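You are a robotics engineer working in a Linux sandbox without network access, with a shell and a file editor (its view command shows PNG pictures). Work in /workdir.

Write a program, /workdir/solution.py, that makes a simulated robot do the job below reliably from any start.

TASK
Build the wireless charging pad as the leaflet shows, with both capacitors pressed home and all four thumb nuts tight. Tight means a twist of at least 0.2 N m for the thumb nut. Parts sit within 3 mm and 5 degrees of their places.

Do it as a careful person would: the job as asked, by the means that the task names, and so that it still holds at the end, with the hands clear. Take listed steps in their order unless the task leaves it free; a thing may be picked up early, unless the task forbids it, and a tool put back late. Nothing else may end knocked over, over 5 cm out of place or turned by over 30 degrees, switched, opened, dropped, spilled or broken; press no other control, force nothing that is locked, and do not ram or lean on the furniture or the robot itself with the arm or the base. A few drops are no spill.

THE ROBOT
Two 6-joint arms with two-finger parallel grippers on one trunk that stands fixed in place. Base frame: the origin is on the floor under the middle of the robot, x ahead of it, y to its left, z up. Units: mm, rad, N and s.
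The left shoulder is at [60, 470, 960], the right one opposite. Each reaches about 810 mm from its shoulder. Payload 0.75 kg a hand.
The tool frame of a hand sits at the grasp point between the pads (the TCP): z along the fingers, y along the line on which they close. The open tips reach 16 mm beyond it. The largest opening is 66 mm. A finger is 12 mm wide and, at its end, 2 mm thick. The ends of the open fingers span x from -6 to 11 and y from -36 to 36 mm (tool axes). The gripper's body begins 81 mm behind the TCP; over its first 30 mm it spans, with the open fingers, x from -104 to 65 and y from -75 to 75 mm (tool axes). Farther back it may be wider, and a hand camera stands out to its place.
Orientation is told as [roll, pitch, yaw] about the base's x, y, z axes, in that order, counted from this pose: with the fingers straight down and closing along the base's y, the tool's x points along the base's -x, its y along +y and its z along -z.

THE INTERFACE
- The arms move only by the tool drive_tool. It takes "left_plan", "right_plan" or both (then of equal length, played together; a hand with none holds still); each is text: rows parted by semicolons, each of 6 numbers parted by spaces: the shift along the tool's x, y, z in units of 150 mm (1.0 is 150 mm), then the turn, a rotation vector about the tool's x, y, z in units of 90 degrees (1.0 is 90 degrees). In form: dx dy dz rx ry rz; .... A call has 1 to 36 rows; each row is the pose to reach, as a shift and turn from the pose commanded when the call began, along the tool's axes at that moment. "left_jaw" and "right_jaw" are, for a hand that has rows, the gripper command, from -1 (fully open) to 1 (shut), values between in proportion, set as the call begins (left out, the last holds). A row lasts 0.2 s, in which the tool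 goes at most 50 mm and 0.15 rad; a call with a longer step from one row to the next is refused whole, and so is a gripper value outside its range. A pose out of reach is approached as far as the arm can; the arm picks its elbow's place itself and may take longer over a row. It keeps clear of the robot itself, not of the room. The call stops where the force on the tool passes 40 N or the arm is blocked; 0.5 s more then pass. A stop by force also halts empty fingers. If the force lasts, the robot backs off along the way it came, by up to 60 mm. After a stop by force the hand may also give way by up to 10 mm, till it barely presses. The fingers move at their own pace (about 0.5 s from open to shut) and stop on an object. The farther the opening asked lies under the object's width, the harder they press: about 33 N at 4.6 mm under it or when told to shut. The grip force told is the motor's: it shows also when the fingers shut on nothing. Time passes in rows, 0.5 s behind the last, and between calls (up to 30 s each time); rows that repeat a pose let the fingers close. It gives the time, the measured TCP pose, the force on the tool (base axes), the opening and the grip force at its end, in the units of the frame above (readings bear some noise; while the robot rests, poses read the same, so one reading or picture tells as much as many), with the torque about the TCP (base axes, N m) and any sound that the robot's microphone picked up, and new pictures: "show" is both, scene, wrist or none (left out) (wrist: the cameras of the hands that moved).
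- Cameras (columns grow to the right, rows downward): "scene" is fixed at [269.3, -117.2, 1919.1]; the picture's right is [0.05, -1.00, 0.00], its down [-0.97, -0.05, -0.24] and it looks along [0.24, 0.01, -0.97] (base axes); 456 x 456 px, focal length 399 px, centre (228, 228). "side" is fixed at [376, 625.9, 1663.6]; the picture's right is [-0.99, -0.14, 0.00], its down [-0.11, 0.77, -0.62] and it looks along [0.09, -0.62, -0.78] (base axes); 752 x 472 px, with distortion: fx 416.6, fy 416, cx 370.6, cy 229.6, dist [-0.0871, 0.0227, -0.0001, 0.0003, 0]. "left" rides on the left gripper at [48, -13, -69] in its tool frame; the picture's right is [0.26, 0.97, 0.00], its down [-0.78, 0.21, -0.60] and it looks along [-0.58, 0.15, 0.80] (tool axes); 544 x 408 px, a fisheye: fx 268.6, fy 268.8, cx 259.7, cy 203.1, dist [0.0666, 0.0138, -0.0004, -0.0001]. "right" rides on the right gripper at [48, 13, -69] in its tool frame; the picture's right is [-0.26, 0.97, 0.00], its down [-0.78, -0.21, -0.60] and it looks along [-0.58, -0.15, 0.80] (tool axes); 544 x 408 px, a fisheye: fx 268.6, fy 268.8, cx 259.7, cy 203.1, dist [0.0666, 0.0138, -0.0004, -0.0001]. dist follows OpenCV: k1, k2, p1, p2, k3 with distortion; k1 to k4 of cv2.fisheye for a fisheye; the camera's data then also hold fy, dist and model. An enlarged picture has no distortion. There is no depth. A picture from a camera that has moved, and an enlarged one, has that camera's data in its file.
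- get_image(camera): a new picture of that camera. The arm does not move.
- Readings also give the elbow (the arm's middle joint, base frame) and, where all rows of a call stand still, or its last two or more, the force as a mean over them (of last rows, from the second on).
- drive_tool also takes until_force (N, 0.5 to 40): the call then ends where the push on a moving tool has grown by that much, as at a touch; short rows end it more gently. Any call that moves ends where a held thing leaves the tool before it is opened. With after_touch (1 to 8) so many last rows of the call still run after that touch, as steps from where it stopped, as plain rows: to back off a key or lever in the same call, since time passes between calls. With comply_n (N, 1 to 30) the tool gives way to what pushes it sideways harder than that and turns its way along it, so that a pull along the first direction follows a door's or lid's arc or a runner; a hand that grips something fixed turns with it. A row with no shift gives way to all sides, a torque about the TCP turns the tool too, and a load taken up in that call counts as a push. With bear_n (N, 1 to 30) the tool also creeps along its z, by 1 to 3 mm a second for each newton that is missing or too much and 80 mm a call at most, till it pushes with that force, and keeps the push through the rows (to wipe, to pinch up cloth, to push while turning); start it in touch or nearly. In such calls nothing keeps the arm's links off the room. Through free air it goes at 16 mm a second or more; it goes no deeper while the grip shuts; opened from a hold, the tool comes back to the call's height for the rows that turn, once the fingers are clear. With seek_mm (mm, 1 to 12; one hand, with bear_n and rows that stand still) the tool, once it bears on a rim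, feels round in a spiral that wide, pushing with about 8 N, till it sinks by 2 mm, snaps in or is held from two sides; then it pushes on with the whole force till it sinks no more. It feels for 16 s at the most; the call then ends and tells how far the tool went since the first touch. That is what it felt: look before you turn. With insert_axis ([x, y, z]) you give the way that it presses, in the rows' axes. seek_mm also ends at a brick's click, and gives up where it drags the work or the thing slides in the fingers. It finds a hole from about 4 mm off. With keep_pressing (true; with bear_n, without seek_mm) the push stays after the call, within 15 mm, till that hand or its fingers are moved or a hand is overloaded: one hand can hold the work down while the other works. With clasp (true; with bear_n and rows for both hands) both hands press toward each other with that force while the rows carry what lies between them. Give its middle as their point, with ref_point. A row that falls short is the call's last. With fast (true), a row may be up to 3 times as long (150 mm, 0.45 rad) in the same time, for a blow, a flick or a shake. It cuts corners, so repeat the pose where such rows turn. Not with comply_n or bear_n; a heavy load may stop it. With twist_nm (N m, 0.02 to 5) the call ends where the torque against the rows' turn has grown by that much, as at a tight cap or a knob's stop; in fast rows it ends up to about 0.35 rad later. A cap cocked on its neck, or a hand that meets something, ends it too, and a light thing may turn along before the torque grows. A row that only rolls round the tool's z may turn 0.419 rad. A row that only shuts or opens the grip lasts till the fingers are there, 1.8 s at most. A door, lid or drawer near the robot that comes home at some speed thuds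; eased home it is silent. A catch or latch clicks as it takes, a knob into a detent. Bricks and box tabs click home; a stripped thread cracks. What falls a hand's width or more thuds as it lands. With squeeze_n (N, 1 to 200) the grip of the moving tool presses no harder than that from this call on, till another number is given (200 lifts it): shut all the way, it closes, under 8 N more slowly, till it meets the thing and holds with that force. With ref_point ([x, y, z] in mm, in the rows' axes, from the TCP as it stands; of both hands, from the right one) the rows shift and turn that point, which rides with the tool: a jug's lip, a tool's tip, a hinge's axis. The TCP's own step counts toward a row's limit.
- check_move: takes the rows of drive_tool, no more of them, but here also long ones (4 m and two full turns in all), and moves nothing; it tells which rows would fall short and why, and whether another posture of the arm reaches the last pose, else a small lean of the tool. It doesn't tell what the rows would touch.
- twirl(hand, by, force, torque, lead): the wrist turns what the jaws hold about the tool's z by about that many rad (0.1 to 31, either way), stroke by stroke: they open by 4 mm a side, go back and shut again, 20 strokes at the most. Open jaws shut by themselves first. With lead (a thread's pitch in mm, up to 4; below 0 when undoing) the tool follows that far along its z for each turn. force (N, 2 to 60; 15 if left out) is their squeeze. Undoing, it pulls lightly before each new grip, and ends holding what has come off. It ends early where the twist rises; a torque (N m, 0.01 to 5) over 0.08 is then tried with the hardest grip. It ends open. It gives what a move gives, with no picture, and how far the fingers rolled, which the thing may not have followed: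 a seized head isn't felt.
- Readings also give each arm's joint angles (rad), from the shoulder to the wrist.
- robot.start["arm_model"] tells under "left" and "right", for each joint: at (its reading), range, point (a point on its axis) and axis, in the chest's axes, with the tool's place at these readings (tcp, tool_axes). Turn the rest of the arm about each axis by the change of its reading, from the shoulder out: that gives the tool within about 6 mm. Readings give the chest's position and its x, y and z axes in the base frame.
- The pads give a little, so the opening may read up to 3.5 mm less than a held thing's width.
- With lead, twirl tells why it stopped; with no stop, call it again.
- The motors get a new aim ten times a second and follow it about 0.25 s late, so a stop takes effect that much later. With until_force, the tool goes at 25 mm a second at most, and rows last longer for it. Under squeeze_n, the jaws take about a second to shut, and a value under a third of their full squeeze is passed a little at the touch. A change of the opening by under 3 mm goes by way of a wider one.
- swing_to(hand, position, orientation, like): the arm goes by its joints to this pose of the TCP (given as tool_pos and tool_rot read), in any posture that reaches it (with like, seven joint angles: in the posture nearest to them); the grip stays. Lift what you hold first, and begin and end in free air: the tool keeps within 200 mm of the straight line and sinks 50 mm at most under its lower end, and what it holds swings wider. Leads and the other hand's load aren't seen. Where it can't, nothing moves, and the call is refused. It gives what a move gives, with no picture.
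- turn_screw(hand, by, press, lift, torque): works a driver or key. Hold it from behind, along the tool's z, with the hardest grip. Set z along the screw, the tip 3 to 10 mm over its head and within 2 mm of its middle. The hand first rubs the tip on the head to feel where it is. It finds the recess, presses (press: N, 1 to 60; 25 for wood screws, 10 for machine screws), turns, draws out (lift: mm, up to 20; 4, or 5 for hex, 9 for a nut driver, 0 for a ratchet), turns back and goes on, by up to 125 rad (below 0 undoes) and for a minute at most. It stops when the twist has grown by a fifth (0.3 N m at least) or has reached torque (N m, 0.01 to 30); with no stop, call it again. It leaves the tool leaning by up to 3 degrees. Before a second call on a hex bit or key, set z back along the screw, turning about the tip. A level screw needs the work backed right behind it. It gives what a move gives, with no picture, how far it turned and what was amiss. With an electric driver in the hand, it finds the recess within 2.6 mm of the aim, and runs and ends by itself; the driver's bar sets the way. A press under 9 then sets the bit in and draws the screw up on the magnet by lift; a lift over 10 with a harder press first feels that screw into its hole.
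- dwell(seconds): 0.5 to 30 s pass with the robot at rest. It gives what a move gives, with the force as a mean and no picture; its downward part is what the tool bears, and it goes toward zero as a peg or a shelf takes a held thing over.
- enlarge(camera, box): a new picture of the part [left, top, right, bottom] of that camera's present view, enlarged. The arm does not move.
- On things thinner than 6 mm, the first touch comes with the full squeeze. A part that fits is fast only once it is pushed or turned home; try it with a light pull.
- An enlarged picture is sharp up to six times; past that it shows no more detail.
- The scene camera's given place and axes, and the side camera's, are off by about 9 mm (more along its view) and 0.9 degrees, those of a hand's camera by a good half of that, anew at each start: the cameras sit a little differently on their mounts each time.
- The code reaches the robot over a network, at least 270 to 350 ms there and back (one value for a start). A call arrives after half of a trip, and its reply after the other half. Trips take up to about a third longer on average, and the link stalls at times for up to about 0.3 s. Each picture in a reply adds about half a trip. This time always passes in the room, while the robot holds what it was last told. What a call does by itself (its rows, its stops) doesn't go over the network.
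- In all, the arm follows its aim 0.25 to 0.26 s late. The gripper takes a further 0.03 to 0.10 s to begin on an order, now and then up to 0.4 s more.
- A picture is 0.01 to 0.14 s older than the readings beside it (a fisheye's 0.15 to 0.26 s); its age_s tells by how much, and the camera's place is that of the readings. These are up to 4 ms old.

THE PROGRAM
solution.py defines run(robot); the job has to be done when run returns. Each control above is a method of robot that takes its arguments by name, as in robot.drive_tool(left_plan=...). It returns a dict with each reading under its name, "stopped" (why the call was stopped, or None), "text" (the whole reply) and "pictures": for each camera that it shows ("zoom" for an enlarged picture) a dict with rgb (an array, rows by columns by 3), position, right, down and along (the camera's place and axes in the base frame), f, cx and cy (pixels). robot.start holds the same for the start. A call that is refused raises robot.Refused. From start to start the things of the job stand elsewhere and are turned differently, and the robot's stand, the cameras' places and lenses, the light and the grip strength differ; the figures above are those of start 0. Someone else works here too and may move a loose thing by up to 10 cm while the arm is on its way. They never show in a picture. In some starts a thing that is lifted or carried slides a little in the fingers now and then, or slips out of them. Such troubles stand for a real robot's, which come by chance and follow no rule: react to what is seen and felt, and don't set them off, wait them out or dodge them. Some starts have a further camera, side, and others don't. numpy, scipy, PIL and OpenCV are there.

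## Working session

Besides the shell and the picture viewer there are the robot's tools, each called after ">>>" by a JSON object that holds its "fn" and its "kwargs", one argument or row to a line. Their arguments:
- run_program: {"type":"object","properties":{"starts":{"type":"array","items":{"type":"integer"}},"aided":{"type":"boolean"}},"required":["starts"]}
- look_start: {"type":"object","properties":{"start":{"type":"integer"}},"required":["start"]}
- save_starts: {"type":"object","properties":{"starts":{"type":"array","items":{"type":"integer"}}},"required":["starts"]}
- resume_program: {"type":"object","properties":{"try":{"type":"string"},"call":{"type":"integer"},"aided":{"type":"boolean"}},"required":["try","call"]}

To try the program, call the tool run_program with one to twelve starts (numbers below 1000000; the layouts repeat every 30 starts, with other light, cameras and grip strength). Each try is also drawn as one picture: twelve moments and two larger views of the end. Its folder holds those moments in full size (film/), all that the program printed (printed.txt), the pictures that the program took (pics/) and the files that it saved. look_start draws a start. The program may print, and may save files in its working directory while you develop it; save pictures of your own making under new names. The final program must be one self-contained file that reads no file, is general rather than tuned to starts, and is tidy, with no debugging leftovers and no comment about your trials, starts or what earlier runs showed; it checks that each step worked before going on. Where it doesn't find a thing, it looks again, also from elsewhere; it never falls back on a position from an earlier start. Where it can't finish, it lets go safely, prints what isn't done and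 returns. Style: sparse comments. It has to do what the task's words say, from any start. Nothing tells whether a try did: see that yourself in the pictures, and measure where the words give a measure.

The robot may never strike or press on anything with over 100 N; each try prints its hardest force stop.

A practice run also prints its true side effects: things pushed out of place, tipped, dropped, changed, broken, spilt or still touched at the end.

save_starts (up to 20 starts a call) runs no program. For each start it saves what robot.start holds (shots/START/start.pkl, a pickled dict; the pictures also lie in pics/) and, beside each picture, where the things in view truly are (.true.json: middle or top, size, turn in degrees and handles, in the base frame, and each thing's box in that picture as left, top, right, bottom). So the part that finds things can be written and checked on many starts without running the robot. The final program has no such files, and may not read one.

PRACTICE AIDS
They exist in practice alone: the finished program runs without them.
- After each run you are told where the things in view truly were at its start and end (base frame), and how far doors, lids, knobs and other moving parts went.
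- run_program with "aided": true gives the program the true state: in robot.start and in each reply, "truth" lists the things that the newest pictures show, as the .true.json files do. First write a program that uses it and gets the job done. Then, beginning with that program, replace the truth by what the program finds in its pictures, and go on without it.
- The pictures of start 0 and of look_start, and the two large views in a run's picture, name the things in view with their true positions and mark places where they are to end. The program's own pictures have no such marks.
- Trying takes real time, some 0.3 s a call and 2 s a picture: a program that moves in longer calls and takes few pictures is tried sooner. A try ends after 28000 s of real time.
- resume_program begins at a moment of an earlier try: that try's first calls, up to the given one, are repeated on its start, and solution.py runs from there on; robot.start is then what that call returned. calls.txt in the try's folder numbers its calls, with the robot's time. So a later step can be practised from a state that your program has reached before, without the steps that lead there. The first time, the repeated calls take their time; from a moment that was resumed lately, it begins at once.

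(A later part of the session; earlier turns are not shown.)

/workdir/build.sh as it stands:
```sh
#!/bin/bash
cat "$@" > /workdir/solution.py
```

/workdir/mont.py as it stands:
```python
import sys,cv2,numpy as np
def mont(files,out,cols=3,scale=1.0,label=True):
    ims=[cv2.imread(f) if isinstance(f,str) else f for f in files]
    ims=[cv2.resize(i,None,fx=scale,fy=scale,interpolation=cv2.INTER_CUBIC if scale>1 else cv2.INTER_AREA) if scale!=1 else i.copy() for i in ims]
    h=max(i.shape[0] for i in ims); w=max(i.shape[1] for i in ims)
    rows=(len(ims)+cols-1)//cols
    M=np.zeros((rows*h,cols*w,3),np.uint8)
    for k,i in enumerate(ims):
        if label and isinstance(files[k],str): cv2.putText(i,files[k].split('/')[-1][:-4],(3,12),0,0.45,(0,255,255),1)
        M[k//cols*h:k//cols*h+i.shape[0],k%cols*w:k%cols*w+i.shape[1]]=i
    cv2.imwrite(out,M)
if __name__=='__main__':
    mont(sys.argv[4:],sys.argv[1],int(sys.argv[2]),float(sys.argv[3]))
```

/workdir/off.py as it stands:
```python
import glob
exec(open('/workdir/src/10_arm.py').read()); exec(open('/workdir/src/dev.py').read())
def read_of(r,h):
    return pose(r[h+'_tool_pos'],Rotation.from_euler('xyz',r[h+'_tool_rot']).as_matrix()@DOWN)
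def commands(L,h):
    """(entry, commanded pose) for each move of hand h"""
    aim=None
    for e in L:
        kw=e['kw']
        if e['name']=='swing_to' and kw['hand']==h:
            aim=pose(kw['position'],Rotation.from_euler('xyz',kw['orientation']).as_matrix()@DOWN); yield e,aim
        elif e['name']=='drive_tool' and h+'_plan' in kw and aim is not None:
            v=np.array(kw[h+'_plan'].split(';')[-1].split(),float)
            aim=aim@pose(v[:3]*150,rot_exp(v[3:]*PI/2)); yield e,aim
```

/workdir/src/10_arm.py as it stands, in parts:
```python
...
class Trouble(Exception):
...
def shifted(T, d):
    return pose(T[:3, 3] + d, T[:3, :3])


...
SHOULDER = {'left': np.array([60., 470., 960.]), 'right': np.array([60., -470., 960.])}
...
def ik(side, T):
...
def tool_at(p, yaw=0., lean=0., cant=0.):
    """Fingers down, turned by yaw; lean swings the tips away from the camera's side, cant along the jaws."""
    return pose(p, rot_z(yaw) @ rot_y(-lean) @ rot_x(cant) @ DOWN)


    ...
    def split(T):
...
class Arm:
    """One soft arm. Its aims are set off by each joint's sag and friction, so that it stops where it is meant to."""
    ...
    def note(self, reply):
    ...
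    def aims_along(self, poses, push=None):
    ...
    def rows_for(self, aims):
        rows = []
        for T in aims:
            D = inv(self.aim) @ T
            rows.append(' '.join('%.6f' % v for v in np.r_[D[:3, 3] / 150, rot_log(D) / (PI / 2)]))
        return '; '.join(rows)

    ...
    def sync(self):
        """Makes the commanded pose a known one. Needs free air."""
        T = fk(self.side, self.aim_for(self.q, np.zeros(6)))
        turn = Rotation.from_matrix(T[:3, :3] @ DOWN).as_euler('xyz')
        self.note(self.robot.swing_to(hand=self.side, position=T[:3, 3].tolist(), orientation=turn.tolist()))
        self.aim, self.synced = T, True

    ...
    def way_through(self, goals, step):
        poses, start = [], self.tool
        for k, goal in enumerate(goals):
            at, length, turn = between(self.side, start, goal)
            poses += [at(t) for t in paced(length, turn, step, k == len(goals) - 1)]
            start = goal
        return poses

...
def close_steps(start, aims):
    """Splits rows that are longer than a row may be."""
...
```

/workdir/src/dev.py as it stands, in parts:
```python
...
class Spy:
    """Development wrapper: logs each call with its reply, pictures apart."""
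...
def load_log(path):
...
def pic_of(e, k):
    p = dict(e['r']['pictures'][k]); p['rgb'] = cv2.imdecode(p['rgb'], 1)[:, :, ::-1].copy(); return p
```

```bash
cd /workdir && for s in 3 23 14 20 2 19; do echo "== $s"; cut -c1-420 runs/011_start$s/out.txt; done
```

```text
== 3
pre 0.71 [-2.33  0.26  0.16  0.16  0.34  2.16]
at [-0.23 -0.54 -0.41 -0.04  0.18  0.19]
23 t78 shut w15.0 g23 F [0. 0. 5.] M [-0.09 -0.08  0.01]  
24 t80 lifted w15.0 g22 F [-0. -0. -4.] M [ 0.06 -0.02  0.02]  
inhand 0.59 [ 0.17 -0.15 -0.18 -0.59 -0.4   0.37] [0.37 0.16 0.76 0.23 0.4  2.9 ]
inhand 0.31 [-0.21 -0.49  0.66  0.9   0.4   0.57] [1.11 0.34 0.93 1.06 2.36 3.1 ]
base 0.79 502 [-0.45  0.68  0.14  0.02  0.03  0.1 ]
settled 1 [ 0.04 -0.37 -0.08 -0.03 -0.24 -0.1 ] q2 1.37
27 t86  w15.0 g23 F [ 5.  6. -2.] M [-0.1   0.01 -0.04]  
down [ 0.05 -0.    2.47  0.04 -0.34  0.16]
28 t88  w15.0 g23 F [0. 1. 1.] M [-0.08  0.03 -0.03]  
check 0.95 [-0.73  0.92 -0.62 -0.43  1.06  0.27]
pre 0.45 [-3.87 -0.02  0.09 -0.03 -0.03  0.77]
at [-0.86  0.77 -0.62  0.    0.34  0.04]
36 t106 shut w23.6 g23 F [ 1. -0.  0.] M [ 0.    0.01 -0.02]  
37 t108 lifted w23.6 g24 F [-2. -0. -3.] M [-0.05 -0.08 -0.05]  
inhand 0.45 [ 0.21  1.23 -0.01 -0.26  1.18  0.02] [0.3  0.15 0.46 1.88 2.09 2.67]
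inhand 0.46 [ 0.06  0.03 -0.09 -0.29  1.1  -0.42] [0.31 0.15 0.44 1.44 1.92 2.63]
base 0.77 607 [-0.52  0.59  0.17  0.03  0.02  0.09]
settled 4 [ 0.06  0.19  0.02  0.08  0.08 -0.01] q2 1.42
43 t119  w23.6 g23 F [2. 1. 2.] M [-0.07  0.01  0.04]  
down [-0.25 -0.11 -4.59 -0.29  0.08 -0.12]
45 t121  w23.6 g23 F [ 1. -1.  0.] M [0.02 0.04 0.04]  
 ['stopped', 'text', 'time', 'chest position', 'chest axes', 'fingers rolled', 'strokes', 'truth', 'pictures']
46 t160  w65.7 g0 F [-2. -2.  0.] M [ 0.01 -0.08  0.01]  
[-3.61 -1.22 -6.94 -0.42  0.16  0.36]
== 23
pre 0.87 [-1.05 -0.03  0.23  0.21  0.21 -1.63]
at [-0.15  0.43  0.53 -0.15  0.4   0.15]
24 t79 shut w14.8 g33 F [-3. -2.  1.] M [ 0.02 -0.08 -0.07]  
25 t81 lifted w14.8 g33 F [ 1. -1. -3.] M [ 0.09 -0.07  0.07]  
inhand 0.70 [-0.05  0.22  1.77 -0.44  0.03  0.75] [0.24 0.07 0.63 0.18 0.31 2.46]
inhand 0.36 [-0.15 -0.26  1.39  0.02  1.36 -0.33] [1.03 0.37 0.85 1.17 2.27 2.94]
base 0.91 272 [-0.17  0.17  0.22 -0.08  0.04 -0.09]
settled 4 [-0.33 -0.02  0.21  0.01 -0.1  -0.16] q2 1.48
31 t90  w14.8 g33 F [ 5.  5. -1.] M [ 0.01  0.1  -0.08]  
down [ 0.43 -0.48  1.21  0.2  -0.14 -0.01]
32 t92  w14.8 g33 F [1. 1. 2.] M [-0.05  0.09 -0.08]  
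check 0.64 [ 0.3   0.07  0.09 -0.16  0.43  0.02]
pre 0.46 [-2.25  0.76  0.05 -0.03 -0.08  1.49]
at [-1.04 -0.61 -0.64 -0.19  0.31  0.22]
40 t109 shut w23.8 g33 F [-3.  1.  4.] M [-0.06 -0.02 -0.03]  
41 t112 lifted w23.8 g33 F [ 0.  0. -5.] M [-0.03 -0.1   0.01]  
inhand 0.54 [ 0.25  0.29 -0.29  0.53 -0.4   0.51] [0.24 0.11 0.37 1.38 1.76 2.43]
inhand 0.55 [-0.13  0.    0.18 -0.48 -1.27  1.13] [0.32 0.12 0.47 1.31 1.42 2.49]
base 0.90 422 [-0.26  0.4   0.53  0.02  0.06 -0.01]
settled 5 [-0.16  0.02 -0.25  0.05 -0.08  0.17] q2 1.45
48 t124  w23.8 g33 F [-5. -4.  0.] M [-0.05 -0.03  0.  ]  
down [-0.5  -0.16 -4.08  0.1   0.12  0.16]
50 t126  w23.8 g33 F [0. 1. 2.] M [-0.07  0.03  0.07]  
 ['stopped', 'text', 'time', 'chest position', 'chest axes', 'fingers rolled', 'strokes', 'truth', 'pictures']
51 t187  w66.0 g0 F [-2. -1.  1.] M [0.01 0.06 0.03]  
[  -1.19   -0.46  -19.76   -7.56   -2.77 -171.27]
== 14
pre 0.51 [-0.57 -0.77 -0.05 -0.04  0.08 -0.32]
at [ 1.75  0.47  2.04 -0.29  0.09 -0.06]
25 t82 shut w13.7 g32 F [-2. -0. -0.] M [-0.06 -0.05  0.03]  
26 t85 lifted w13.7 g33 F [-0.  1. -4.] M [-0.01 -0.03  0.05]  
inhand 0.63 [ 0.22  0.61  1.21  0.04 -0.83 -0.43] [0.21 0.17 0.63 1.23 0.72 0.32]
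inhand 0.27 [-0.05  0.2   0.62 -0.4  -0.06 -0.06] [0.43 0.3  1.32 1.68 1.36 0.87]
base 0.80 436 [-0.44 -0.26  0.3   0.08 -0.03 -0.02]
settled 4 [ 0.03  0.26 -0.09  0.17  0.21  0.25] q2 1.25
32 t95  w13.7 g33 F [ 2. -1. -3.] M [ 0.04  0.06 -0.03]  
down [ 0.19  0.16 -0.4   0.14  0.02  0.1 ]
33 t96  w13.7 g33 F [-0.  2.  2.] M [0.02 0.1  0.07]  
check 0.90 [-0.25 -0.31  1.39 -0.05 -0.42 -0.25]
pre 0.54 [-1.87  0.34 -0.26  0.15  0.25  0.39]
at [ 1.43 -0.85  2.14 -0.18 -0.14 -0.28]
41 t114 shut w40.7 g33 F [ 1. -2.  0.] M [ 0.05 -0.02  0.  ]  
42 t117 lifted w40.7 g33 F [-1.  1. -5.] M [ 0.02 -0.08  0.01]  
inhand 0.74 [-2.12 -0.3   3.18 -0.34 -2.74 -0.21] [0.17 0.06 0.14 0.42 0.66 0.49]
inhand 0.75 [ 0.31 -0.05 -0.13  0.39  1.54  0.32] [0.18 0.06 0.15 0.38 0.38 0.55]
base 0.85 218 [-0.09  0.09 -0.71  0.01 -0.27  0.01]
settled 2 [-0.12  0.38  0.22 -0.03  0.02  0.09] q2 0.91
46 t126  w40.7 g33 F [-6.  5.  1.] M [-0.03  0.   -0.05]  
down [ 0.82 -0.29  4.89  0.09 -0.22  0.  ]
48 t128  w40.7 g33 F [-6.  6.  3.] M [-0.03  0.04  0.01]  
push 3 [ 0.58  0.08  1.61 -0.13 -0.25  0.18]
49 t130  w40.7 g33 F [ 2. -2. 10.] M [0.05 0.05 0.03]  
 []
push 6 [ 0.76 -0.13 -1.48 -0.09 -0.13  0.09]
50 t132  w40.7 g33 F [-0.  1. 15.] M [ 0.16 -0.17  0.01]  
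 []
push 10 [ 0.24 -0.21 -1.66 -0.51  0.13  0.39]
51 t133  w40.7 g33 F [10. -5. 15.] M [ 0.04 -0.45 -0.22]  
 []
push 14 [-0.3  -0.12 -2.23 -1.01  0.49  0.61]
52 t135  w40.7 g33 F [ 18. -10.  25.] M [ 0.37 -0.18 -0.15]  
 []
push 18 [-0.97 -0.14 -2.89 -1.46  0.98  1.14]
53 t136  w41.0 g33 F [11. -5. 33.] M [ 0.17 -0.25 -0.19]  
 []
push 24 [-18.83   0.29 -25.26  -0.25   4.49   0.9 ]
54 t137  w40.7 g33 F [-1.  1. -0.] M [0.04 0.08 0.03] stopped in row 2 (left hand): the force on the tool passed its limit at 40 N (the readings are from after the stop); the commanded pose is now the measured one 
 []
inhand 0.21 [-0.98 -0.01 -0.14 -0.28  3.62  0.57] [1.58 2.   1.16 1.99 0.8  2.47]
check 0.24 [-1.13 -0.33  0.44 -1.5   0.99 -0.66]
== 20
pre 0.36 [-1.04 -0.71 -0.04 -0.13  0.11  1.76]
at [-0.46  0.88 -1.07 -0.19  0.32 -0.24]
25 t82 shut w14.0 g33 F [ 1. -1.  4.] M [0.14 0.02 0.01]  
26 t85 lifted w14.0 g33 F [ 0. -0. -4.] M [-0.01 -0.09  0.03]  
inhand 0.42 [-0.14  0.84  0.83 -0.69 -0.01  1.57] [0.16 0.39 0.62 0.94 1.66 0.48]
inhand 0.29 [-0.13  0.28  0.84  1.69 -0.83 -0.01] [0.62 0.29 1.07 1.87 1.23 0.66]
base 0.68 347 [-0.09 -0.19  0.36  0.14 -0.01  0.04]
settled 6 [ 1.91 -0.15 -0.27 -0.35 -0.52 -0.03] q2 1.24
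34 t99  w14.0 g33 F [-2.  3.  1.] M [-0.08 -0.07 -0.08]  
down [ 0.77 -0.71  2.98 -0.25 -0.35 -0.08]
35 t101  w14.0 g33 F [-4.  4.  4.] M [0.07 0.16 0.01]  
check 0.72 [ 0.07  0.27 -1.99  0.94 -0.44  0.15]
pre 0.58 [-2.46  0.2  -0.6  -0.44 -0.35 -1.35]
at [ 0.68  0.26  0.09  0.34 -0.16  0.29]
43 t119 shut w40.9 g33 F [-1. -0.  3.] M [-0.04  0.09 -0.07]  
44 t122 lifted w40.9 g33 F [ 1. -0. -4.] M [ 0.03 -0.03 -0.01]  
inhand 0.70 [-1.03  1.18  1.41 -2.   -2.86 -1.36] [0.13 0.1  0.1  0.66 0.65 0.44]
inhand 0.83 [ 0.35 -0.1  -0.14  0.79  1.88  0.35] [0.18 0.06 0.14 0.38 0.32 0.53]
base 0.83 220 [ 0.52  0.13 -0.17  0.08 -0.26  0.08]
settled 6 [-0.36 -0.34 -0.14 -0.33 -0.25  0.02] q2 0.87
52 t135  w40.9 g33 F [ 9. -6. -3.] M [0.05 0.05 0.08]  
down [ 0.2   0.08  5.48 -0.21 -0.08 -0.23]
54 t137  w40.9 g33 F [-9.  7.  2.] M [ 0.04 -0.02  0.04]  
push 3 [ 0.8  -0.04  1.99 -0.33 -0.28 -0.16]
55 t139  w40.9 g33 F [-0.  1. 10.] M [0.09 0.06 0.02]  
 []
push 6 [ 0.65  0.09 -1.05 -0.41  0.01  0.07]
56 t140  w40.9 g33 F [-2.  2. 14.] M [ 0.04 -0.35 -0.03]  
 []
push 10 [ 0.24  0.17 -1.16 -0.62  0.55  0.26]
57 t142  w40.9 g33 F [ 4.  0. 14.] M [-0.04 -0.58 -0.15]  
 []
push 14 [-0.67  0.2  -2.11 -1.19  0.55  0.68]
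58 t143  w40.9 g33 F [ 20. -13.  24.] M [ 0.33 -0.26  0.01]  
 []
push 18 [-1.53  0.09 -2.27 -1.52  0.61  0.92]
59 t144  w40.9 g33 F [ 2. -3.  3.] M [0.14 0.32 0.06] stopped in row 3 (left hand): the force on the tool passed its limit at 40 N (the readings are from after the stop); the commanded pose is now the measured one 
 []
push 24 [-18.86   0.73 -22.29  -0.42   4.36   1.22]
60 t146  w40.9 g32 F [-5.  0.  6.] M [0.14 0.18 0.28] stopped in row 5 (left hand): the force on the tool passed its limit at 43 N (the readings are from after the stop); the commanded pose is now the measured one 
 []
inhand 0.17 [ 0.9  -0.64  0.83  0.56 -0.75 -0.35] [1.62 0.77 0.96 1.95 1.06 2.67]
check 0.18 [ 1.73 -2.04  0.86  0.45  0.59 -0.56]
== 2
22 t76 post w19.7 g25 F [-4.  6.  3.] M [-0.05  0.16 -0.07]  
drag 10 [-4.3   2.84  0.17 -0.08 -0.49  0.34]
23 t78  w19.7 g25 F [11. -8. -4.] M [-0.03  0.18 -0.1 ]  
drag 20 [-10.84   6.17   0.45  -0.04  -0.56   0.99]
24 t80  w19.7 g25 F [10. -8. -5.] M [-0.18  0.02 -0.1 ]  
drag 30 [-17.14   9.03   0.63   0.    -0.72   1.55]
25 t82  w19.7 g24 F [11. -6. -5.] M [-0.16  0.12 -0.06]  
drag 40 [-25.36  10.89   0.81  -0.28  -0.33   1.88]
26 t84  w19.7 g25 F [12. -6. -5.] M [ 0.1  -0.15  0.08]  
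drag 50 [-34.11  12.55   0.92  -0.11  -0.64   1.86]
27 t87  w19.7 g26 F [10. -5. -5.] M [-0.07  0.07 -0.05]  
drag 60 [-42.23  13.35   1.16  -0.37  -0.63   2.01]
28 t89  w19.7 g25 F [11. -5. -5.] M [ 0.04 -0.14  0.12]  
drag 70 [-51.23  13.5    1.18  -0.16  -0.34   2.15]
29 t92  w19.7 g25 F [10. -2. -4.] M [-0.06 -0.26  0.07]  
drag 80 [-59.82  14.1    1.53  -0.14  -0.52   2.19]
30 t95  w19.7 g25 F [10. -3. -5.] M [-0.19  0.01 -0.02]  
[-58.07  14.25   0.61   0.06  -0.16   0.96]
pre 0.48 [ 0.35 -0.35 -0.45 -0.47 -0.25  0.15]
at [-0.74 -0.35 -0.57 -0.42  0.26 -0.21]
39 t118 shut w15.6 g25 F [10.  5. -0.] M [-0.13  0.1  -0.04]  
40 t120 lifted w15.6 g25 F [ 2.  1. -5.] M [-0.01 -0.07 -0.01]  
inhand 0.57 [ 0.23  0.73  0.55 -0.95 -0.19  0.21] [0.07 0.11 0.1  0.11 0.09 0.18]
41 t122  w15.6 g25 F [ 2.  1. -5.] M [-0.05 -0.08 -0.04]  
pre 0.61 [-1.91  2.47 -0.35  0.56  0.34 -0.66]
at [-0.42  0.42 -0.05  0.05  0.03 -0.01]
49 t142 shut w34.3 g25 F [-3.  0.  3.] M [ 0.1  -0.41  0.11]  
50 t144 lifted w34.3 g25 F [ 0.  0. -7.] M [-0.06 -0.03 -0.02]  
inhand 0.46 [-0.81  1.04  0.24  0.34 -0.82  0.32] [0.08 0.07 0.11 0.16 0.15 0.45]
51 t146  w34.3 g25 F [-0. -1. -7.] M [-0.02 -0.09 -0.01]  
[ 0.29  4.33 -8.4   0.47  1.1  -0.11]
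== 19
24 t78 post w19.6 g31 F [-5.  6.  4.] M [-0.18  0.11 -0.02]  
drag 10 [-4.09  2.53  0.06 -0.43 -0.78  0.58]
25 t80  w19.6 g31 F [11. -8. -6.] M [ 0.    0.16 -0.09]  
drag 20 [-9.96  6.    0.17 -0.33 -0.77  1.27]
26 t82  w19.6 g31 F [12. -7. -6.] M [-0.18  0.2  -0.13]  
drag 30 [-17.8    9.07   0.26  -0.42  -0.81   1.62]
27 t84  w19.6 g31 F [11. -5. -5.] M [-0.12  0.14 -0.08]  
drag 40 [-26.07  11.55   0.43  -0.31  -0.48   1.88]
28 t87  w19.6 g31 F [12. -5. -4.] M [-0.04  0.14 -0.03]  
drag 50 [-34.26  12.38   0.64  -0.52  -0.81   2.04]
29 t89  w19.6 g31 F [10. -3. -4.] M [ 0.14 -0.05  0.15]  
drag 60 [-42.98  13.68   0.64  -0.15  -0.57   2.21]
30 t92  w19.6 g31 F [12. -4. -4.] M [-0.12  0.11  0.01]  
drag 70 [-50.76  14.42   0.93  -0.43  -0.83   2.44]
31 t95  w19.6 g31 F [10. -2. -3.] M [-0.04 -0.03  0.  ]  
drag 80 [-62.62  14.25   0.85  -0.14  -0.61   2.47]
32 t98  w19.6 g31 F [11. -2. -4.] M [-0.19  0.01  0.05]  
[-60.94  13.06   0.28   0.01  -0.11   1.22]
pre 0.43 [-2.67 -1.09 -0.18 -0.48  0.21 -0.13]
at [ 0.81  0.49  0.18 -0.11  0.32  0.13]
40 t119 shut w15.4 g30 F [4. 0. 5.] M [0.13 0.17 0.07]  
41 t121 lifted w15.4 g31 F [ 1.  0. -5.] M [-0.02 -0.06  0.03]  
inhand 0.57 [-1.02 -0.26  0.88  0.42 -1.08 -0.32] [0.12 0.14 0.1  0.12 0.12 0.26]
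42 t123  w15.4 g31 F [ 4.  2. -2.] M [-0.02  0.01  0.03]  
pre 0.61 [ 0.24  0.42  0.02  0.02  0.47 -0.89]
at [ 0.    0.47 -0.93  0.36 -0.01  0.17]
52 t146 shut w34.4 g31 F [ 4. -2.  0.] M [-0.03  0.03  0.1 ]  
53 t148 lifted w34.4 g31 F [ 0.  1. -7.] M [-0.05 -0.05 -0.01]  
inhand 0.47 [-0.2   1.31  0.51 -0.29 -0.34  0.07] [0.07 0.07 0.11 0.16 0.14 0.27]
54 t150  w34.4 g31 F [ 1.  0. -7.] M [-0.03 -0.07 -0.02]  
[-1.02  0.13 -3.24  0.36  0.37 -0.14]
```

```bash
cd /workdir && python3 - <<'E'
exec(open('geo.py').read())
def tr(e,n): return [(t['centre'],t['yaw'],t['tilt'],t['foot_top_z']) for t in e['r'].get('truth',[]) if t['name']==n]
for s,rng in ((14,range(44,58)),(20,range(52,64))):
    L=load_log(f'runs/011_start{s}/log.pkl')
    for e in L:
        if e['n'] in rng: print(e['n'],e['name'],[k for k in e['r'] if not k.startswith(('left','right','chest')) and k not in('stopped','text','time','truth','pictures')],[t for t in tr(e,'film capacitor') if t[0][1]<200])
print(L[57]['r']['text'])
for s in (3,23):
    L=load_log(f'runs/011_start{s}/log.pkl')
    for e in L[-5:]:
        print(e['n'],e['name'],tr(e,'thumb nut'),e['r'].get('fingers rolled'),e['r'].get('strokes'),e['r'].get('stopped'))
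    print(L[-2]['r']['text'][:900]); print(L[-1]['r'].keys())
ims=[]
for s in (3,14):
    L=load_log(f'runs/011_start{s}/log.pkl')
    ims+=[pic_of(e,k)['rgb'][:,:,::-1].copy() for e in L for k in e['r']['pictures'] if e['tag'] in('hover','twirl','release')]
mont(ims,'v/a.png',5,.72)
E
```

```text
44 drive_tool [] [([595.0, 150.0, 785.0], -91.0, 2, [766.0, 803.0])]
45 drive_tool [] [([594.0, 150.0, 779.0], -90.0, 1, [761.0, 797.0])]
46 drive_tool [] [([595.0, 150.0, 780.0], -90.0, 1, [762.0, 798.0])]
47 enlarge ['2.47 times; it has an f, cx and cy of its own'] [([595.0, 150.0, 780.0], -90.0, 1, [762.0, 798.0])]
48 drive_tool [] [([596.0, 150.0, 776.0], -90.0, 0, [758.0, 794.0])]
49 drive_tool [] [([596.0, 150.0, 773.0], -90.0, 0, [755.0, 791.0])]
50 drive_tool ['heard'] [([596.0, 150.0, 770.0], -90.0, 0, [752.0, 788.0])]
51 drive_tool [] [([596.0, 150.0, 770.0], -90.0, 1, [752.0, 788.0])]
52 drive_tool [] [([595.0, 150.0, 770.0], -90.0, 2, [752.0, 788.0])]
53 drive_tool [] [([595.0, 150.0, 770.0], -90.0, 3, [752.0, 789.0])]
54 drive_tool ['heard', 'stops so far', 'stopped in row 2 (left hand)'] [([581.0, 150.0, 770.0], -90.0, 56, [752.0, 788.0])]
55 drive_tool ['stops so far'] [([583.0, 149.0, 772.0], -90.0, 56, [754.0, 791.0])]
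56 drive_tool ['stops so far'] [([575.0, 150.0, 761.0], -90.0, 90, [751.0, 771.0])]
57 drive_tool ['stops so far'] [([575.0, 150.0, 761.0], -90.0, 90, [751.0, 771.0])]
52 drive_tool [] [([595.0, 138.0, 780.0], -94.0, 1, [762.0, 798.0])]
53 enlarge ['2.47 times; it has an f, cx and cy of its own'] [([595.0, 138.0, 780.0], -94.0, 1, [762.0, 798.0])]
54 drive_tool [] [([595.0, 138.0, 776.0], -94.0, 1, [758.0, 795.0])]
55 drive_tool [] [([596.0, 138.0, 773.0], -94.0, 1, [755.0, 792.0])]
56 drive_tool ['heard'] [([596.0, 138.0, 770.0], -94.0, 1, [752.0, 789.0])]
57 drive_tool [] [([596.0, 138.0, 770.0], -94.0, 1, [752.0, 788.0])]
58 drive_tool [] [([595.0, 138.0, 770.0], -93.0, 2, [752.0, 789.0])]
59 drive_tool ['stops so far', 'stopped in row 3 (left hand)'] [([595.0, 138.0, 770.0], -93.0, 3, [752.0, 789.0])]
60 drive_tool ['heard', 'stops so far', 'stopped in row 5 (left hand)'] [([580.0, 139.0, 769.0], -92.0, 61, [751.0, 788.0])]
61 drive_tool ['stops so far'] [([592.0, 139.0, 775.0], -93.0, 64, [757.0, 793.0])]
62 drive_tool ['stops so far'] [([580.0, 133.0, 766.0], -100.0, 104, [751.0, 780.0])]
63 drive_tool ['stops so far'] [([580.0, 133.0, 766.0], -100.0, 104, [751.0, 780.0])]
time: 141.7
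left_tool_pos: [589.8, 125.6, 794.9]
left_tool_rot: [-0.004, -0.492, -0.073]
left_wrist_force: [3.7, 0.1, 13.8]
left_mean force: [4.05, -0.05, 13.66]
left_moment: [-0.04, -0.58, -0.15]
left_gripper_width: 40.9
left_grip_force: 32.7
left_joint angles: [0.658, 0.93, 0.0, 1.056, -0.379, 0.77, 0.805]
left_elbow: [278.0, 301.1, 1092.1]
right_tool_pos: [293.9, -457.8, 1000.5]
right_tool_rot: [-0.049, 0.0, 0.0]
right_wrist_force: [1.3, 0.6, -0.2]
right_mean force: [0.45, 0.58, 0.04]
right_moment: [-0.01, 0.01, -0.05]
right_gripper_width: 66.1
right_grip_force: 0.1
right_joint angles: [0.094, -0.389, 0.0, 2.162, -0.051, 1.374, 0.103]
right_elbow: [1.1, -476.1, 1259.9]
left joints allow a turn about the tool's z of: [3.84, -2.269]
chest position: [-0.2, -0.2, 960.0]
chest axes: [[1.0, 0.0, 0.0001], [0.0, 1.0, 0.0001], [-0.0001, -0.0001, 1.0]]
43 drive_tool [([349.0, -122.0, 816.0], -7.0, 2, [809.0, 824.0])] None None None
44 enlarge [([349.0, -122.0, 816.0], -7.0, 2, [809.0, 824.0])] None None None
45 drive_tool [([349.0, -123.0, 809.0], -9.0, 2, [801.0, 817.0])] None None None
46 twirl [([348.0, -123.0, 807.0], -10.0, 0, [800.0, 814.0])] 6.283 4 None
47 get_image [([348.0, -123.0, 807.0], -10.0, 0, [800.0, 814.0])] None None None
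time: 160.0
left_tool_pos: [303.0, 435.9, 1003.6]
left_tool_rot: [-0.096, -0.03, 0.049]
left_wrist_force: [0.5, -0.1, -0.3]
left_mean force: [0.18, 0.11, 0.01]
left_moment: [0.04, -0.01, -0.01]
left_gripper_width: 66.0
left_grip_force: 0.0
left_joint angles: [0.065, -0.386, 0.0, 2.152, 0.094, 1.337, 0.091]
left_elbow: [2.9, 473.9, 1259.9]
right_tool_pos: [350.4, -128.7, 824.2]
right_tool_rot: [-0.005, 0.018, 0.557]
right_wrist_force: [-2.2, -2.1, 0.5]
right_mean force: [-0.79, -0.47, -0.32]
right_moment: [0.01, -0.08, 0.01]
right_gripper_width: 65.7
right_grip_force: 0.0
right_joint angles: [0.866, 0.525, 0.0, 1.632, 0.002, 1.004, 0.307]
right_elbow: [191.1, -316.0, 1189.9]
chest position: [-0.1, 0.0, 959.9]
chest axes: [[1.0, 0.0, 0.0], [0.0, 1.0, 0.0], [0.0, 0.0, 1.0]]
fingers rolled: 6.283
strokes: 4
dict_keys(['stopped', 'text', 'taken', 'truth', 'pictures'])
48 drive_tool [([396.0, -181.0, 817.0], 35.0, 2, [809.0, 824.0])] None None None
49 enlarge [([396.0, -181.0, 817.0], 35.0, 2, [809.0, 824.0])] None None None
50 drive_tool [([396.0, -181.0, 810.0], 35.0, 2, [802.0, 817.0])] None None None
51 twirl [([397.0, -182.0, 807.0], 84.0, 0, [800.0, 814.0])] 5.777 4 None
52 get_image [([397.0, -182.0, 807.0], 84.0, 0, [800.0, 814.0])] None None None
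time: 186.8
left_tool_pos: [287.9, 450.1, 1001.3]
left_tool_rot: [-0.005, 0.03, 0.033]
left_wrist_force: [0.0, 0.9, 0.2]
left_mean force: [-0.03, -0.12, -0.26]
left_moment: [0.02, 0.02, -0.02]
left_gripper_width: 66.0
left_grip_force: 0.0
left_joint angles: [0.082, -0.391, 0.0, 2.161, 0.009, 1.401, 0.112]
left_elbow: [1.0, 475.2, 1259.8]
right_tool_pos: [395.6, -178.3, 811.9]
right_tool_rot: [-0.066, -0.026, -2.421]
right_wrist_force: [-1.5, -1.2, 1.0]
right_mean force: [-0.92, -0.83, 1.03]
right_moment: [0.01, 0.06, 0.03]
right_gripper_width: 66.0
right_grip_force: 0.0
right_joint angles: [0.686, 0.543, 0.0, 1.649, 0.079, 0.977, 3.061]
right_elbow: [218.8, -339.0, 1186.2]
chest position: [-0.1, -0.0, 960.1]
chest axes: [[1.0, 0.0, 0.0], [0.0, 1.0, 0.0], [0.0, 0.0, 1.0]]
fingers rolled: 5.777
strokes: 4
dict_keys(['stopped', 'text', 'taken', 'truth', 'pictures'])
```

View /workdir/v/a.png

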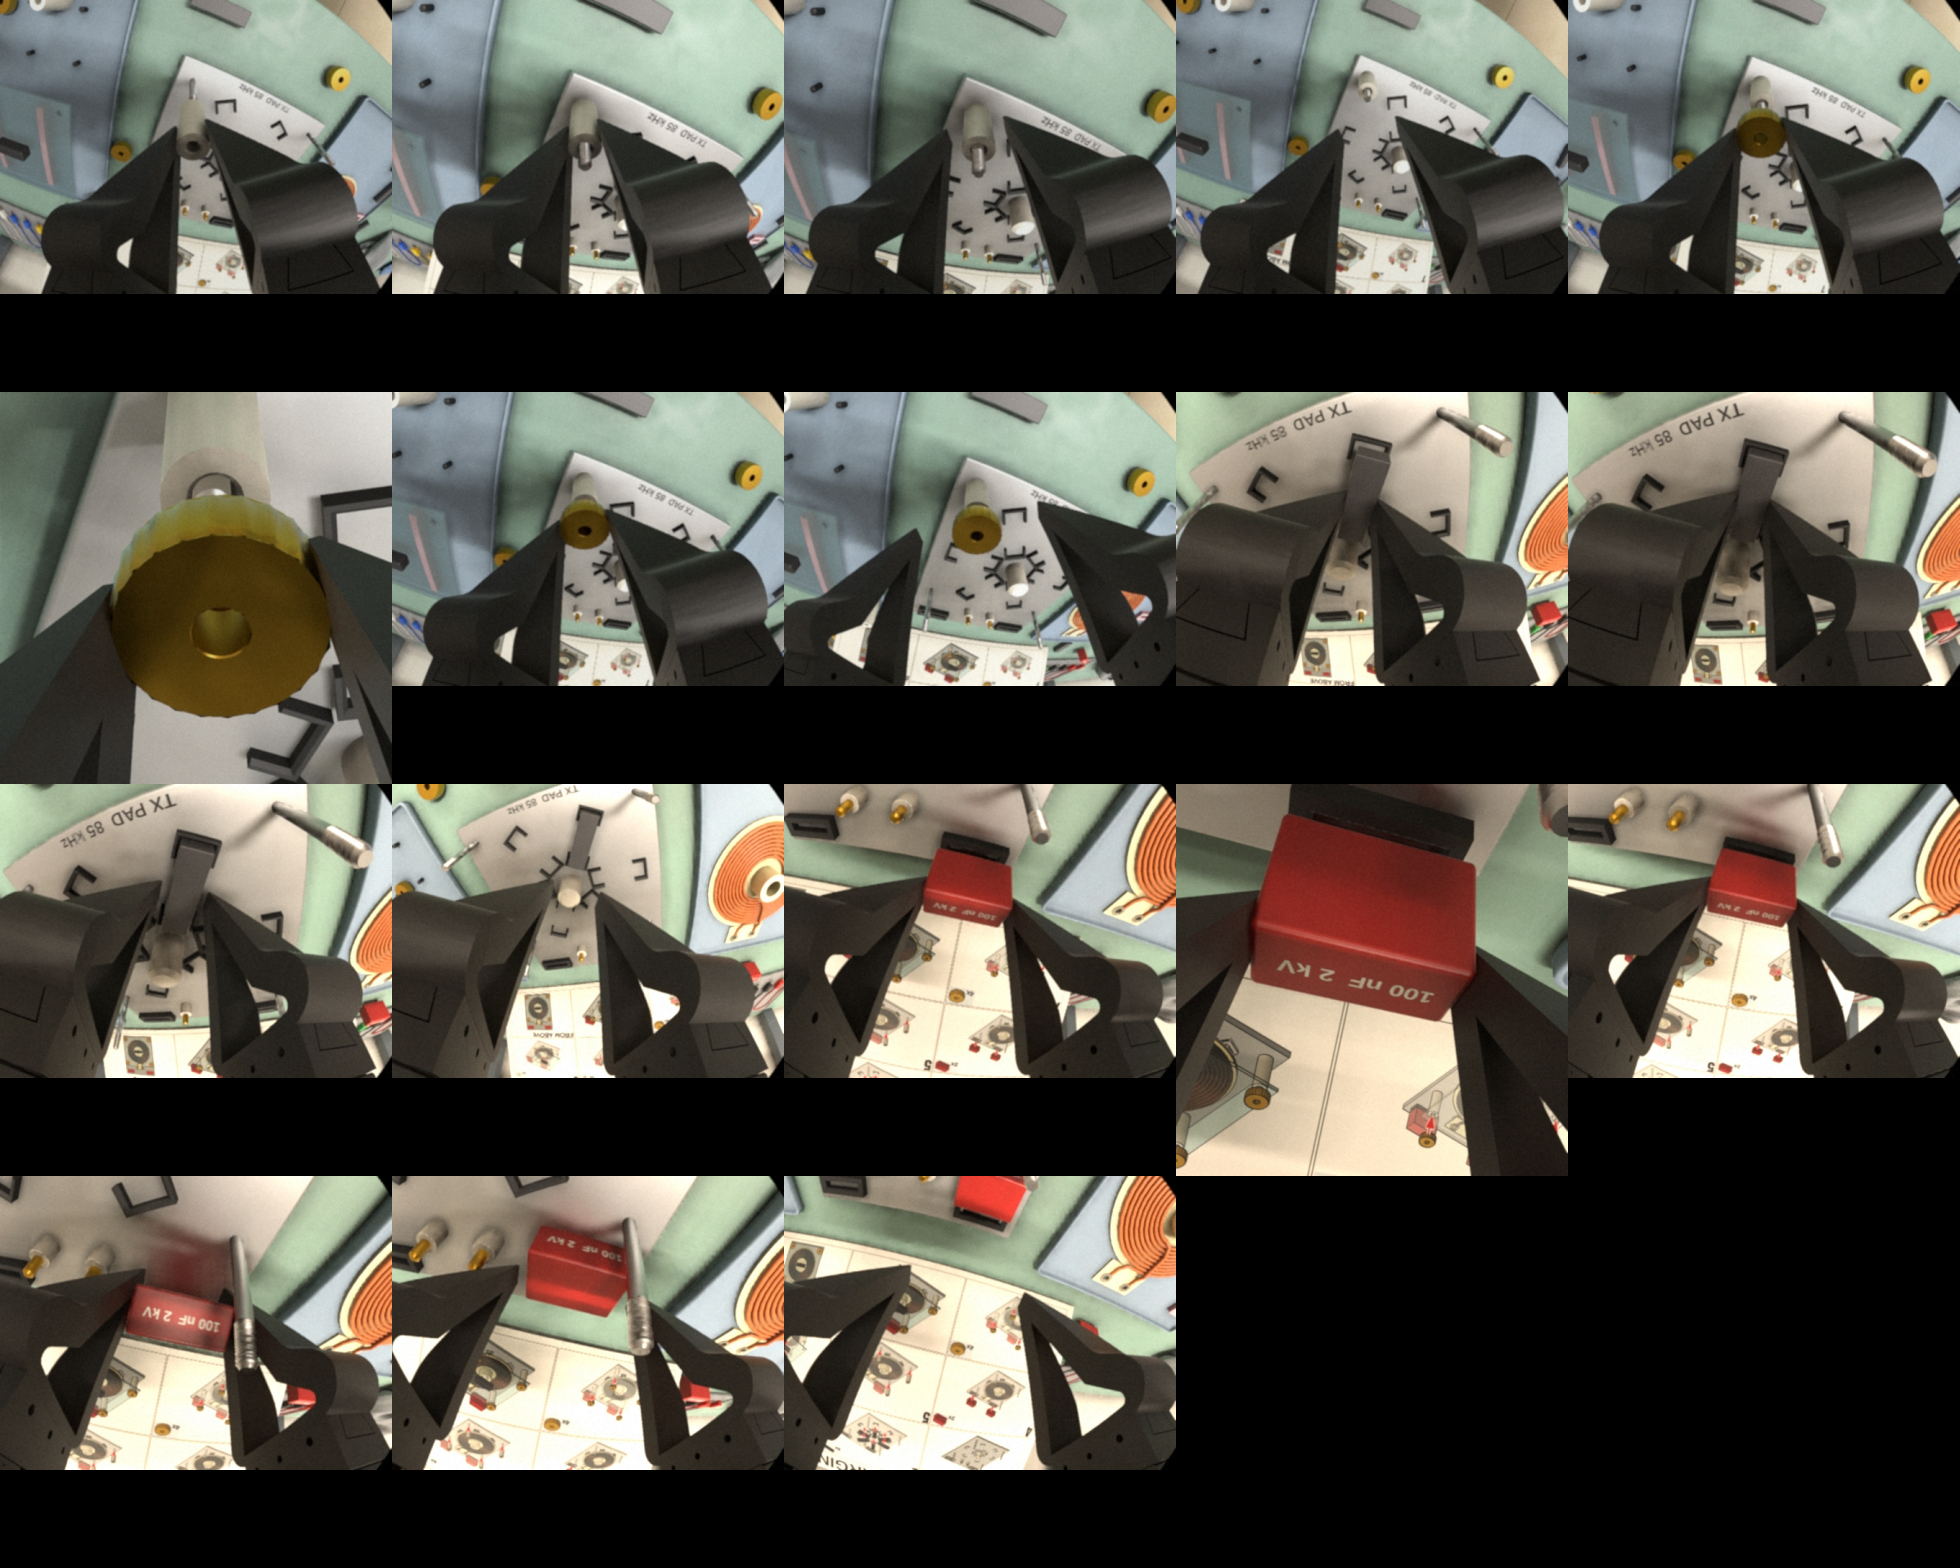

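```bash
cd /workdir
python3 - <<'E'
exec(open('geo.py').read())
np.set_printoptions(precision=1)
for s,h,rng in ((20,'left',list(range(26,36))+list(range(45,55))),(23,'right',list(range(26,33))+list(range(42,50)))):
    L=load_log(f'runs/011_start{s}/log.pkl'); prev=None
    if s==20: print(L[56]['r']['heard'],L[60]['r']['heard'])
    for e,aim in commands(L,h):
        J=np.array(e['r'][h+'_joint angles'])[[0,1,3,4,5,6]]; q=ik(h,read_of(e['r'],h)); c=ik(h,aim)
        if e['n'] in rng: print(e['n'],len(e['kw'][h+'_plan'].split(';')),'dc',(c-pc)*1e3,' dq',(q-pq)*1e3,' c-q',(c-q)*1e3)
        pc,pq=c,q
E
```

```text
snap pop
26 7 dc [   0.7 -188.5  -48.4  -44.5  196.6   68.2]  dq [  -1.8 -168.8  -35.6  -50.9  196.1   72.1]  c-q [ -2.9 -26.3 -13.5   8.8  -0.8  -8.7]
27 20 dc [-587.   315.7 -534.2 -149.8   68.  1524.9]  dq [-584.1  296.3 -525.7 -137.4   67.1 1508.7]  c-q [ -5.8  -6.9 -22.   -3.7   0.1   7.6]
28 7 dc [  -1.5  102.4   43.     3.4 -130.   -12.7]  dq [  -6.1  105.5   24.1    5.4 -127.8  -12.3]  c-q [ -1.2 -10.   -3.1  -5.6  -2.1   7.2]
29 3 dc [-11.3  17.5 -41.2  37.7  32.8 -34.9]  dq [ -7.3  13.2 -24.7  25.9  28.4 -23.6]  c-q [ -5.2  -5.7 -19.6   6.1   2.3  -4.1]
30 1 dc [-0.2  0.8  8.9  1.8 -1.8 -1.6]  dq [-0.3  3.2 -2.3  7.5  0.3 -7.5]  c-q [-5.1 -8.1 -8.3  0.5  0.2  1.8]
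31 1 dc [ -1.3 -28.3  12.    0.8  -7.1  -6.5]  dq [-1.2 -3.2  8.2  2.7 -3.5 -1.6]  c-q [ -5.2 -33.2  -4.6  -1.4  -3.4  -3.1]
32 1 dc [ -1.2  26.  -16.    2.2   1.9   2.5]  dq [-2.  -1.2  0.9 -0.8 -1.   0.5]  c-q [ -4.4  -6.  -21.5   1.6  -0.5  -1.1]
33 1 dc [11.4  0.7 -0.1 -1.2 -2.3  3. ]  dq [ 3.1  2.8 -2.2 -4.1 -4.3  8.6]  c-q [  3.9  -8.1 -19.4   4.5   1.5  -6.7]
34 2 dc [-9.8  1.  -3.5 -1.   7.1 -1.1]  dq [ 0.3  0.6 -0.8  4.9 -2.6 -5.2]  c-q [ -6.2  -7.6 -22.1  -1.4  11.1  -2.5]
35 4 dc [ -1.1  15.8   4.   -2.  -18.4   1.1]  dq [-2.5 11.1 -2.5 -0.6 -4.7 -0.8]  c-q [ -4.8  -2.9 -15.6  -2.8  -2.6  -0.6]
45 15 dc [ -929.7   463.1  -833.2   815.    151.2 -2181.5]  dq [ -925.5   441.9  -832.2   815.5   154.2 -2189.4]  c-q [ -5.4  -9.5 -19.2   3.8  -4.3  -3.8]
46 7 dc [  10.    79.1   66.7   22.8 -128.6  -37.8]  dq [   0.7   78.8   60.7   26.6 -132.2  -48.6]  c-q [  3.9  -9.2 -13.2   0.   -0.7   7. ]
47 3 dc [-19.9 -31.   29.8  59.3 -39.2 -60.2]  dq [ -9.1  -0.9  21.1  50.  -30.2 -44.3]  c-q [ -6.9 -39.4  -4.6   9.3  -9.7  -8.8]
48 1 dc [-0.4  0.  -2.   0.4  0.7 -0.3]  dq [-0.2 -1.4  2.7  1.6 -3.3 -1.7]  c-q [ -7.2 -38.   -9.3   8.1  -5.7  -7.5]
49 1 dc [  4.9  29.8 -20.1 -10.7   9.7  11.3]  dq [ 0.1  0.9 -9.4 -1.8  4.7 -0.8]  c-q [ -2.5  -9.1 -20.   -0.8  -0.6   4.5]
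50 1 dc [  0.1 -28.7  16.8   6.6  -6.8  -9.8]  dq [-0.8 -0.2  6.8  7.7 -5.1 -9.7]  c-q [ -1.6 -37.6 -10.   -1.9  -2.3   4.4]
51 1 dc [-5.9 -0.  -4.1  3.6  0.4 -3. ]  dq [-0.2 -1.7  2.9 -0.2 -6.  -0.4]  c-q [ -7.2 -35.9 -17.    1.9   4.1   1.8]
52 1 dc [ 4.9 -3.9 12.2  0.3 -8.6 -0.7]  dq [ -0.3  -5.1  12.    0.5 -10.9   0.2]  c-q [ -2.1 -34.7 -16.8   1.6   6.4   1. ]
54 4 dc [  0.2  38.6 -13.    3.4  -6.6   2. ]  dq [ 0.7  5.5  0.  -0.7 -2.8  4. ]  c-q [ -2.6  -1.6 -29.8   5.7   2.7  -1.1]
26 7 dc [206.1  27.3 -62.1 -13.8  60.3 167.3]  dq [199.1   1.  -61.5  -6.   61.7 157.9]  c-q [  6.8  -5.6 -17.4  -6.    2.3   9.7]
27 4 dc [  1.3  25.   32.1  -0.9 -42.9   2. ]  dq [  2.6  24.1  17.3  -3.3 -39.2   5.6]  c-q [ 5.5 -4.8 -2.6 -3.6 -1.5  6.1]
28 2 dc [  3.  -36.7  27.2  -2.8 -40.   11.6]  dq [  6.1  -7.7  21.2  -6.7 -33.6  19.3]  c-q [  2.5 -33.8   3.3   0.3  -7.8  -1.6]
29 1 dc [-8.4 15.  -0.  -0.2  1.1 -0.7]  dq [ 0.4 -0.2  6.5 -0.  -7.3  0.2]  c-q [ -6.3 -18.7  -3.2   0.1   0.5  -2.5]
30 1 dc [ -1.3  -0.6 -15.2   0.    2.3  -4.8]  dq [-1.7 -0.5 -0.5  1.9 -2.2 -2.8]  c-q [ -5.9 -18.7 -17.8  -1.8   5.   -4.4]
31 1 dc [ -1.2 -15.3  17.9   1.9  -4.6   2.4]  dq [-0.6 -2.7  2.3  0.   0.5 -0.6]  c-q [ -6.5 -31.3  -2.3   0.1  -0.1  -1.4]
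32 9 dc [  -0.5  137.4   42.2    0.3 -152.6   -6.8]  dq [  -2.4  109.7   43.5    1.8 -154.8   -5.4]  c-q [-4.6 -3.5 -3.5 -1.4  2.1 -2.8]
42 13 dc [ 753.   525.  -782.2   13.6  273.8  752.6]  dq [ 745.4  514.8 -776.5   15.   268.4  745.3]  c-q [  3.5  -6.8 -17.6   0.2   0.2   3.4]
43 5 dc [ -7.7  38.3  34.   -3.4 -59.8 -10.6]  dq [  0.3  39.4  14.9  -2.9 -55.8  -0.1]  c-q [-4.5 -7.8  1.6 -0.3 -3.9 -7. ]
44 3 dc [ 10.6  18.8 -34.2  -6.9  25.8 -13.1]  dq [  1.1  18.1 -15.9  -5.9  18.3 -13.8]  c-q [  4.9  -7.1 -16.6  -1.2   3.7  -6.3]
45 1 dc [  1.3 -24.2  20.3   1.3  -6.5   7.5]  dq [-0.3  0.   1.2  1.4  0.8 -3.1]  c-q [  6.5 -31.3   2.5  -1.3  -3.6   4.2]
46 1 dc [ 0.5  0.1 -9.6  1.4  2.8 -3.2]  dq [ 3.2 -1.   1.4 -0.9  1.7  0.8]  c-q [  3.7 -30.2  -8.5   1.   -2.5   0.2]
47 1 dc [ -8.8  24.1 -10.   -1.1   4.7  -2. ]  dq [-0.9  0.8 -1.7 -0.1  1.1 -2.8]  c-q [ -4.2  -6.9 -16.8   0.    1.1   1. ]
48 1 dc [ 3.9  0.7 -1.5 -0.  -0.9 -1.9]  dq [-0.2 -0.3  0.6 -0.2 -2.3  1.8]  c-q [ -0.1  -5.8 -19.    0.2   2.5  -2.7]
```

```bash
cd /workdir && cat > e8.py <<'E'
def run(robot):
    robot=Spy(robot); rng=np.random.default_rng(int(os.getcwd().split('start')[-1]))
    A=[Arm(robot,s) for s in SHOULDER]
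    for a in A: a.sync()
    for r,lean in ((480,0),(545,0),(640,.45),(660,.45),(596,0)):
        G={}
        for a in A:
            sg=1 if a.side=='left' else -1
            G[a]=tool_at(SHOULDER[a.side]*[1,1,0]+[r*np.cos(.35),-sg*r*np.sin(.35),850],-sg*.35+(0 if lean else rng.uniform(-1,1)),lean)
        def both(f,n,tag,look=True):
            robot.tag=tag; P={a:close_steps(a.aim,f(a)) for a in A}; m=max(map(len,P.values()))+n
            P={a:p+p[-1:]*(m-len(p)) for a,p in P.items()}
            rep=robot.drive_tool(**{a.side+'_plan':a.rows_for(P[a]) for a in A},**({'show':'wrist'} if look else {}))
            for a in A: a.note(rep); a.aim=P[a][-1]
        both(lambda a:a.aims_along(a.way_through([G[a]],36)),0,'go'); both(lambda a:[a.aim],3,'wait')
        for k in range(9):
            g={a:shifted(G[a],rng.normal(size=3)*(4 if k%3==0 else 1)) for a in A}
            both(lambda a:a.aims_along([g[a]]),4,'step')
            if k%3==0: both(lambda a:[a.aim],8,'wait')
E
./build.sh src/10_arm.py src/dev.py e8.py
```

```text
(no output)
```

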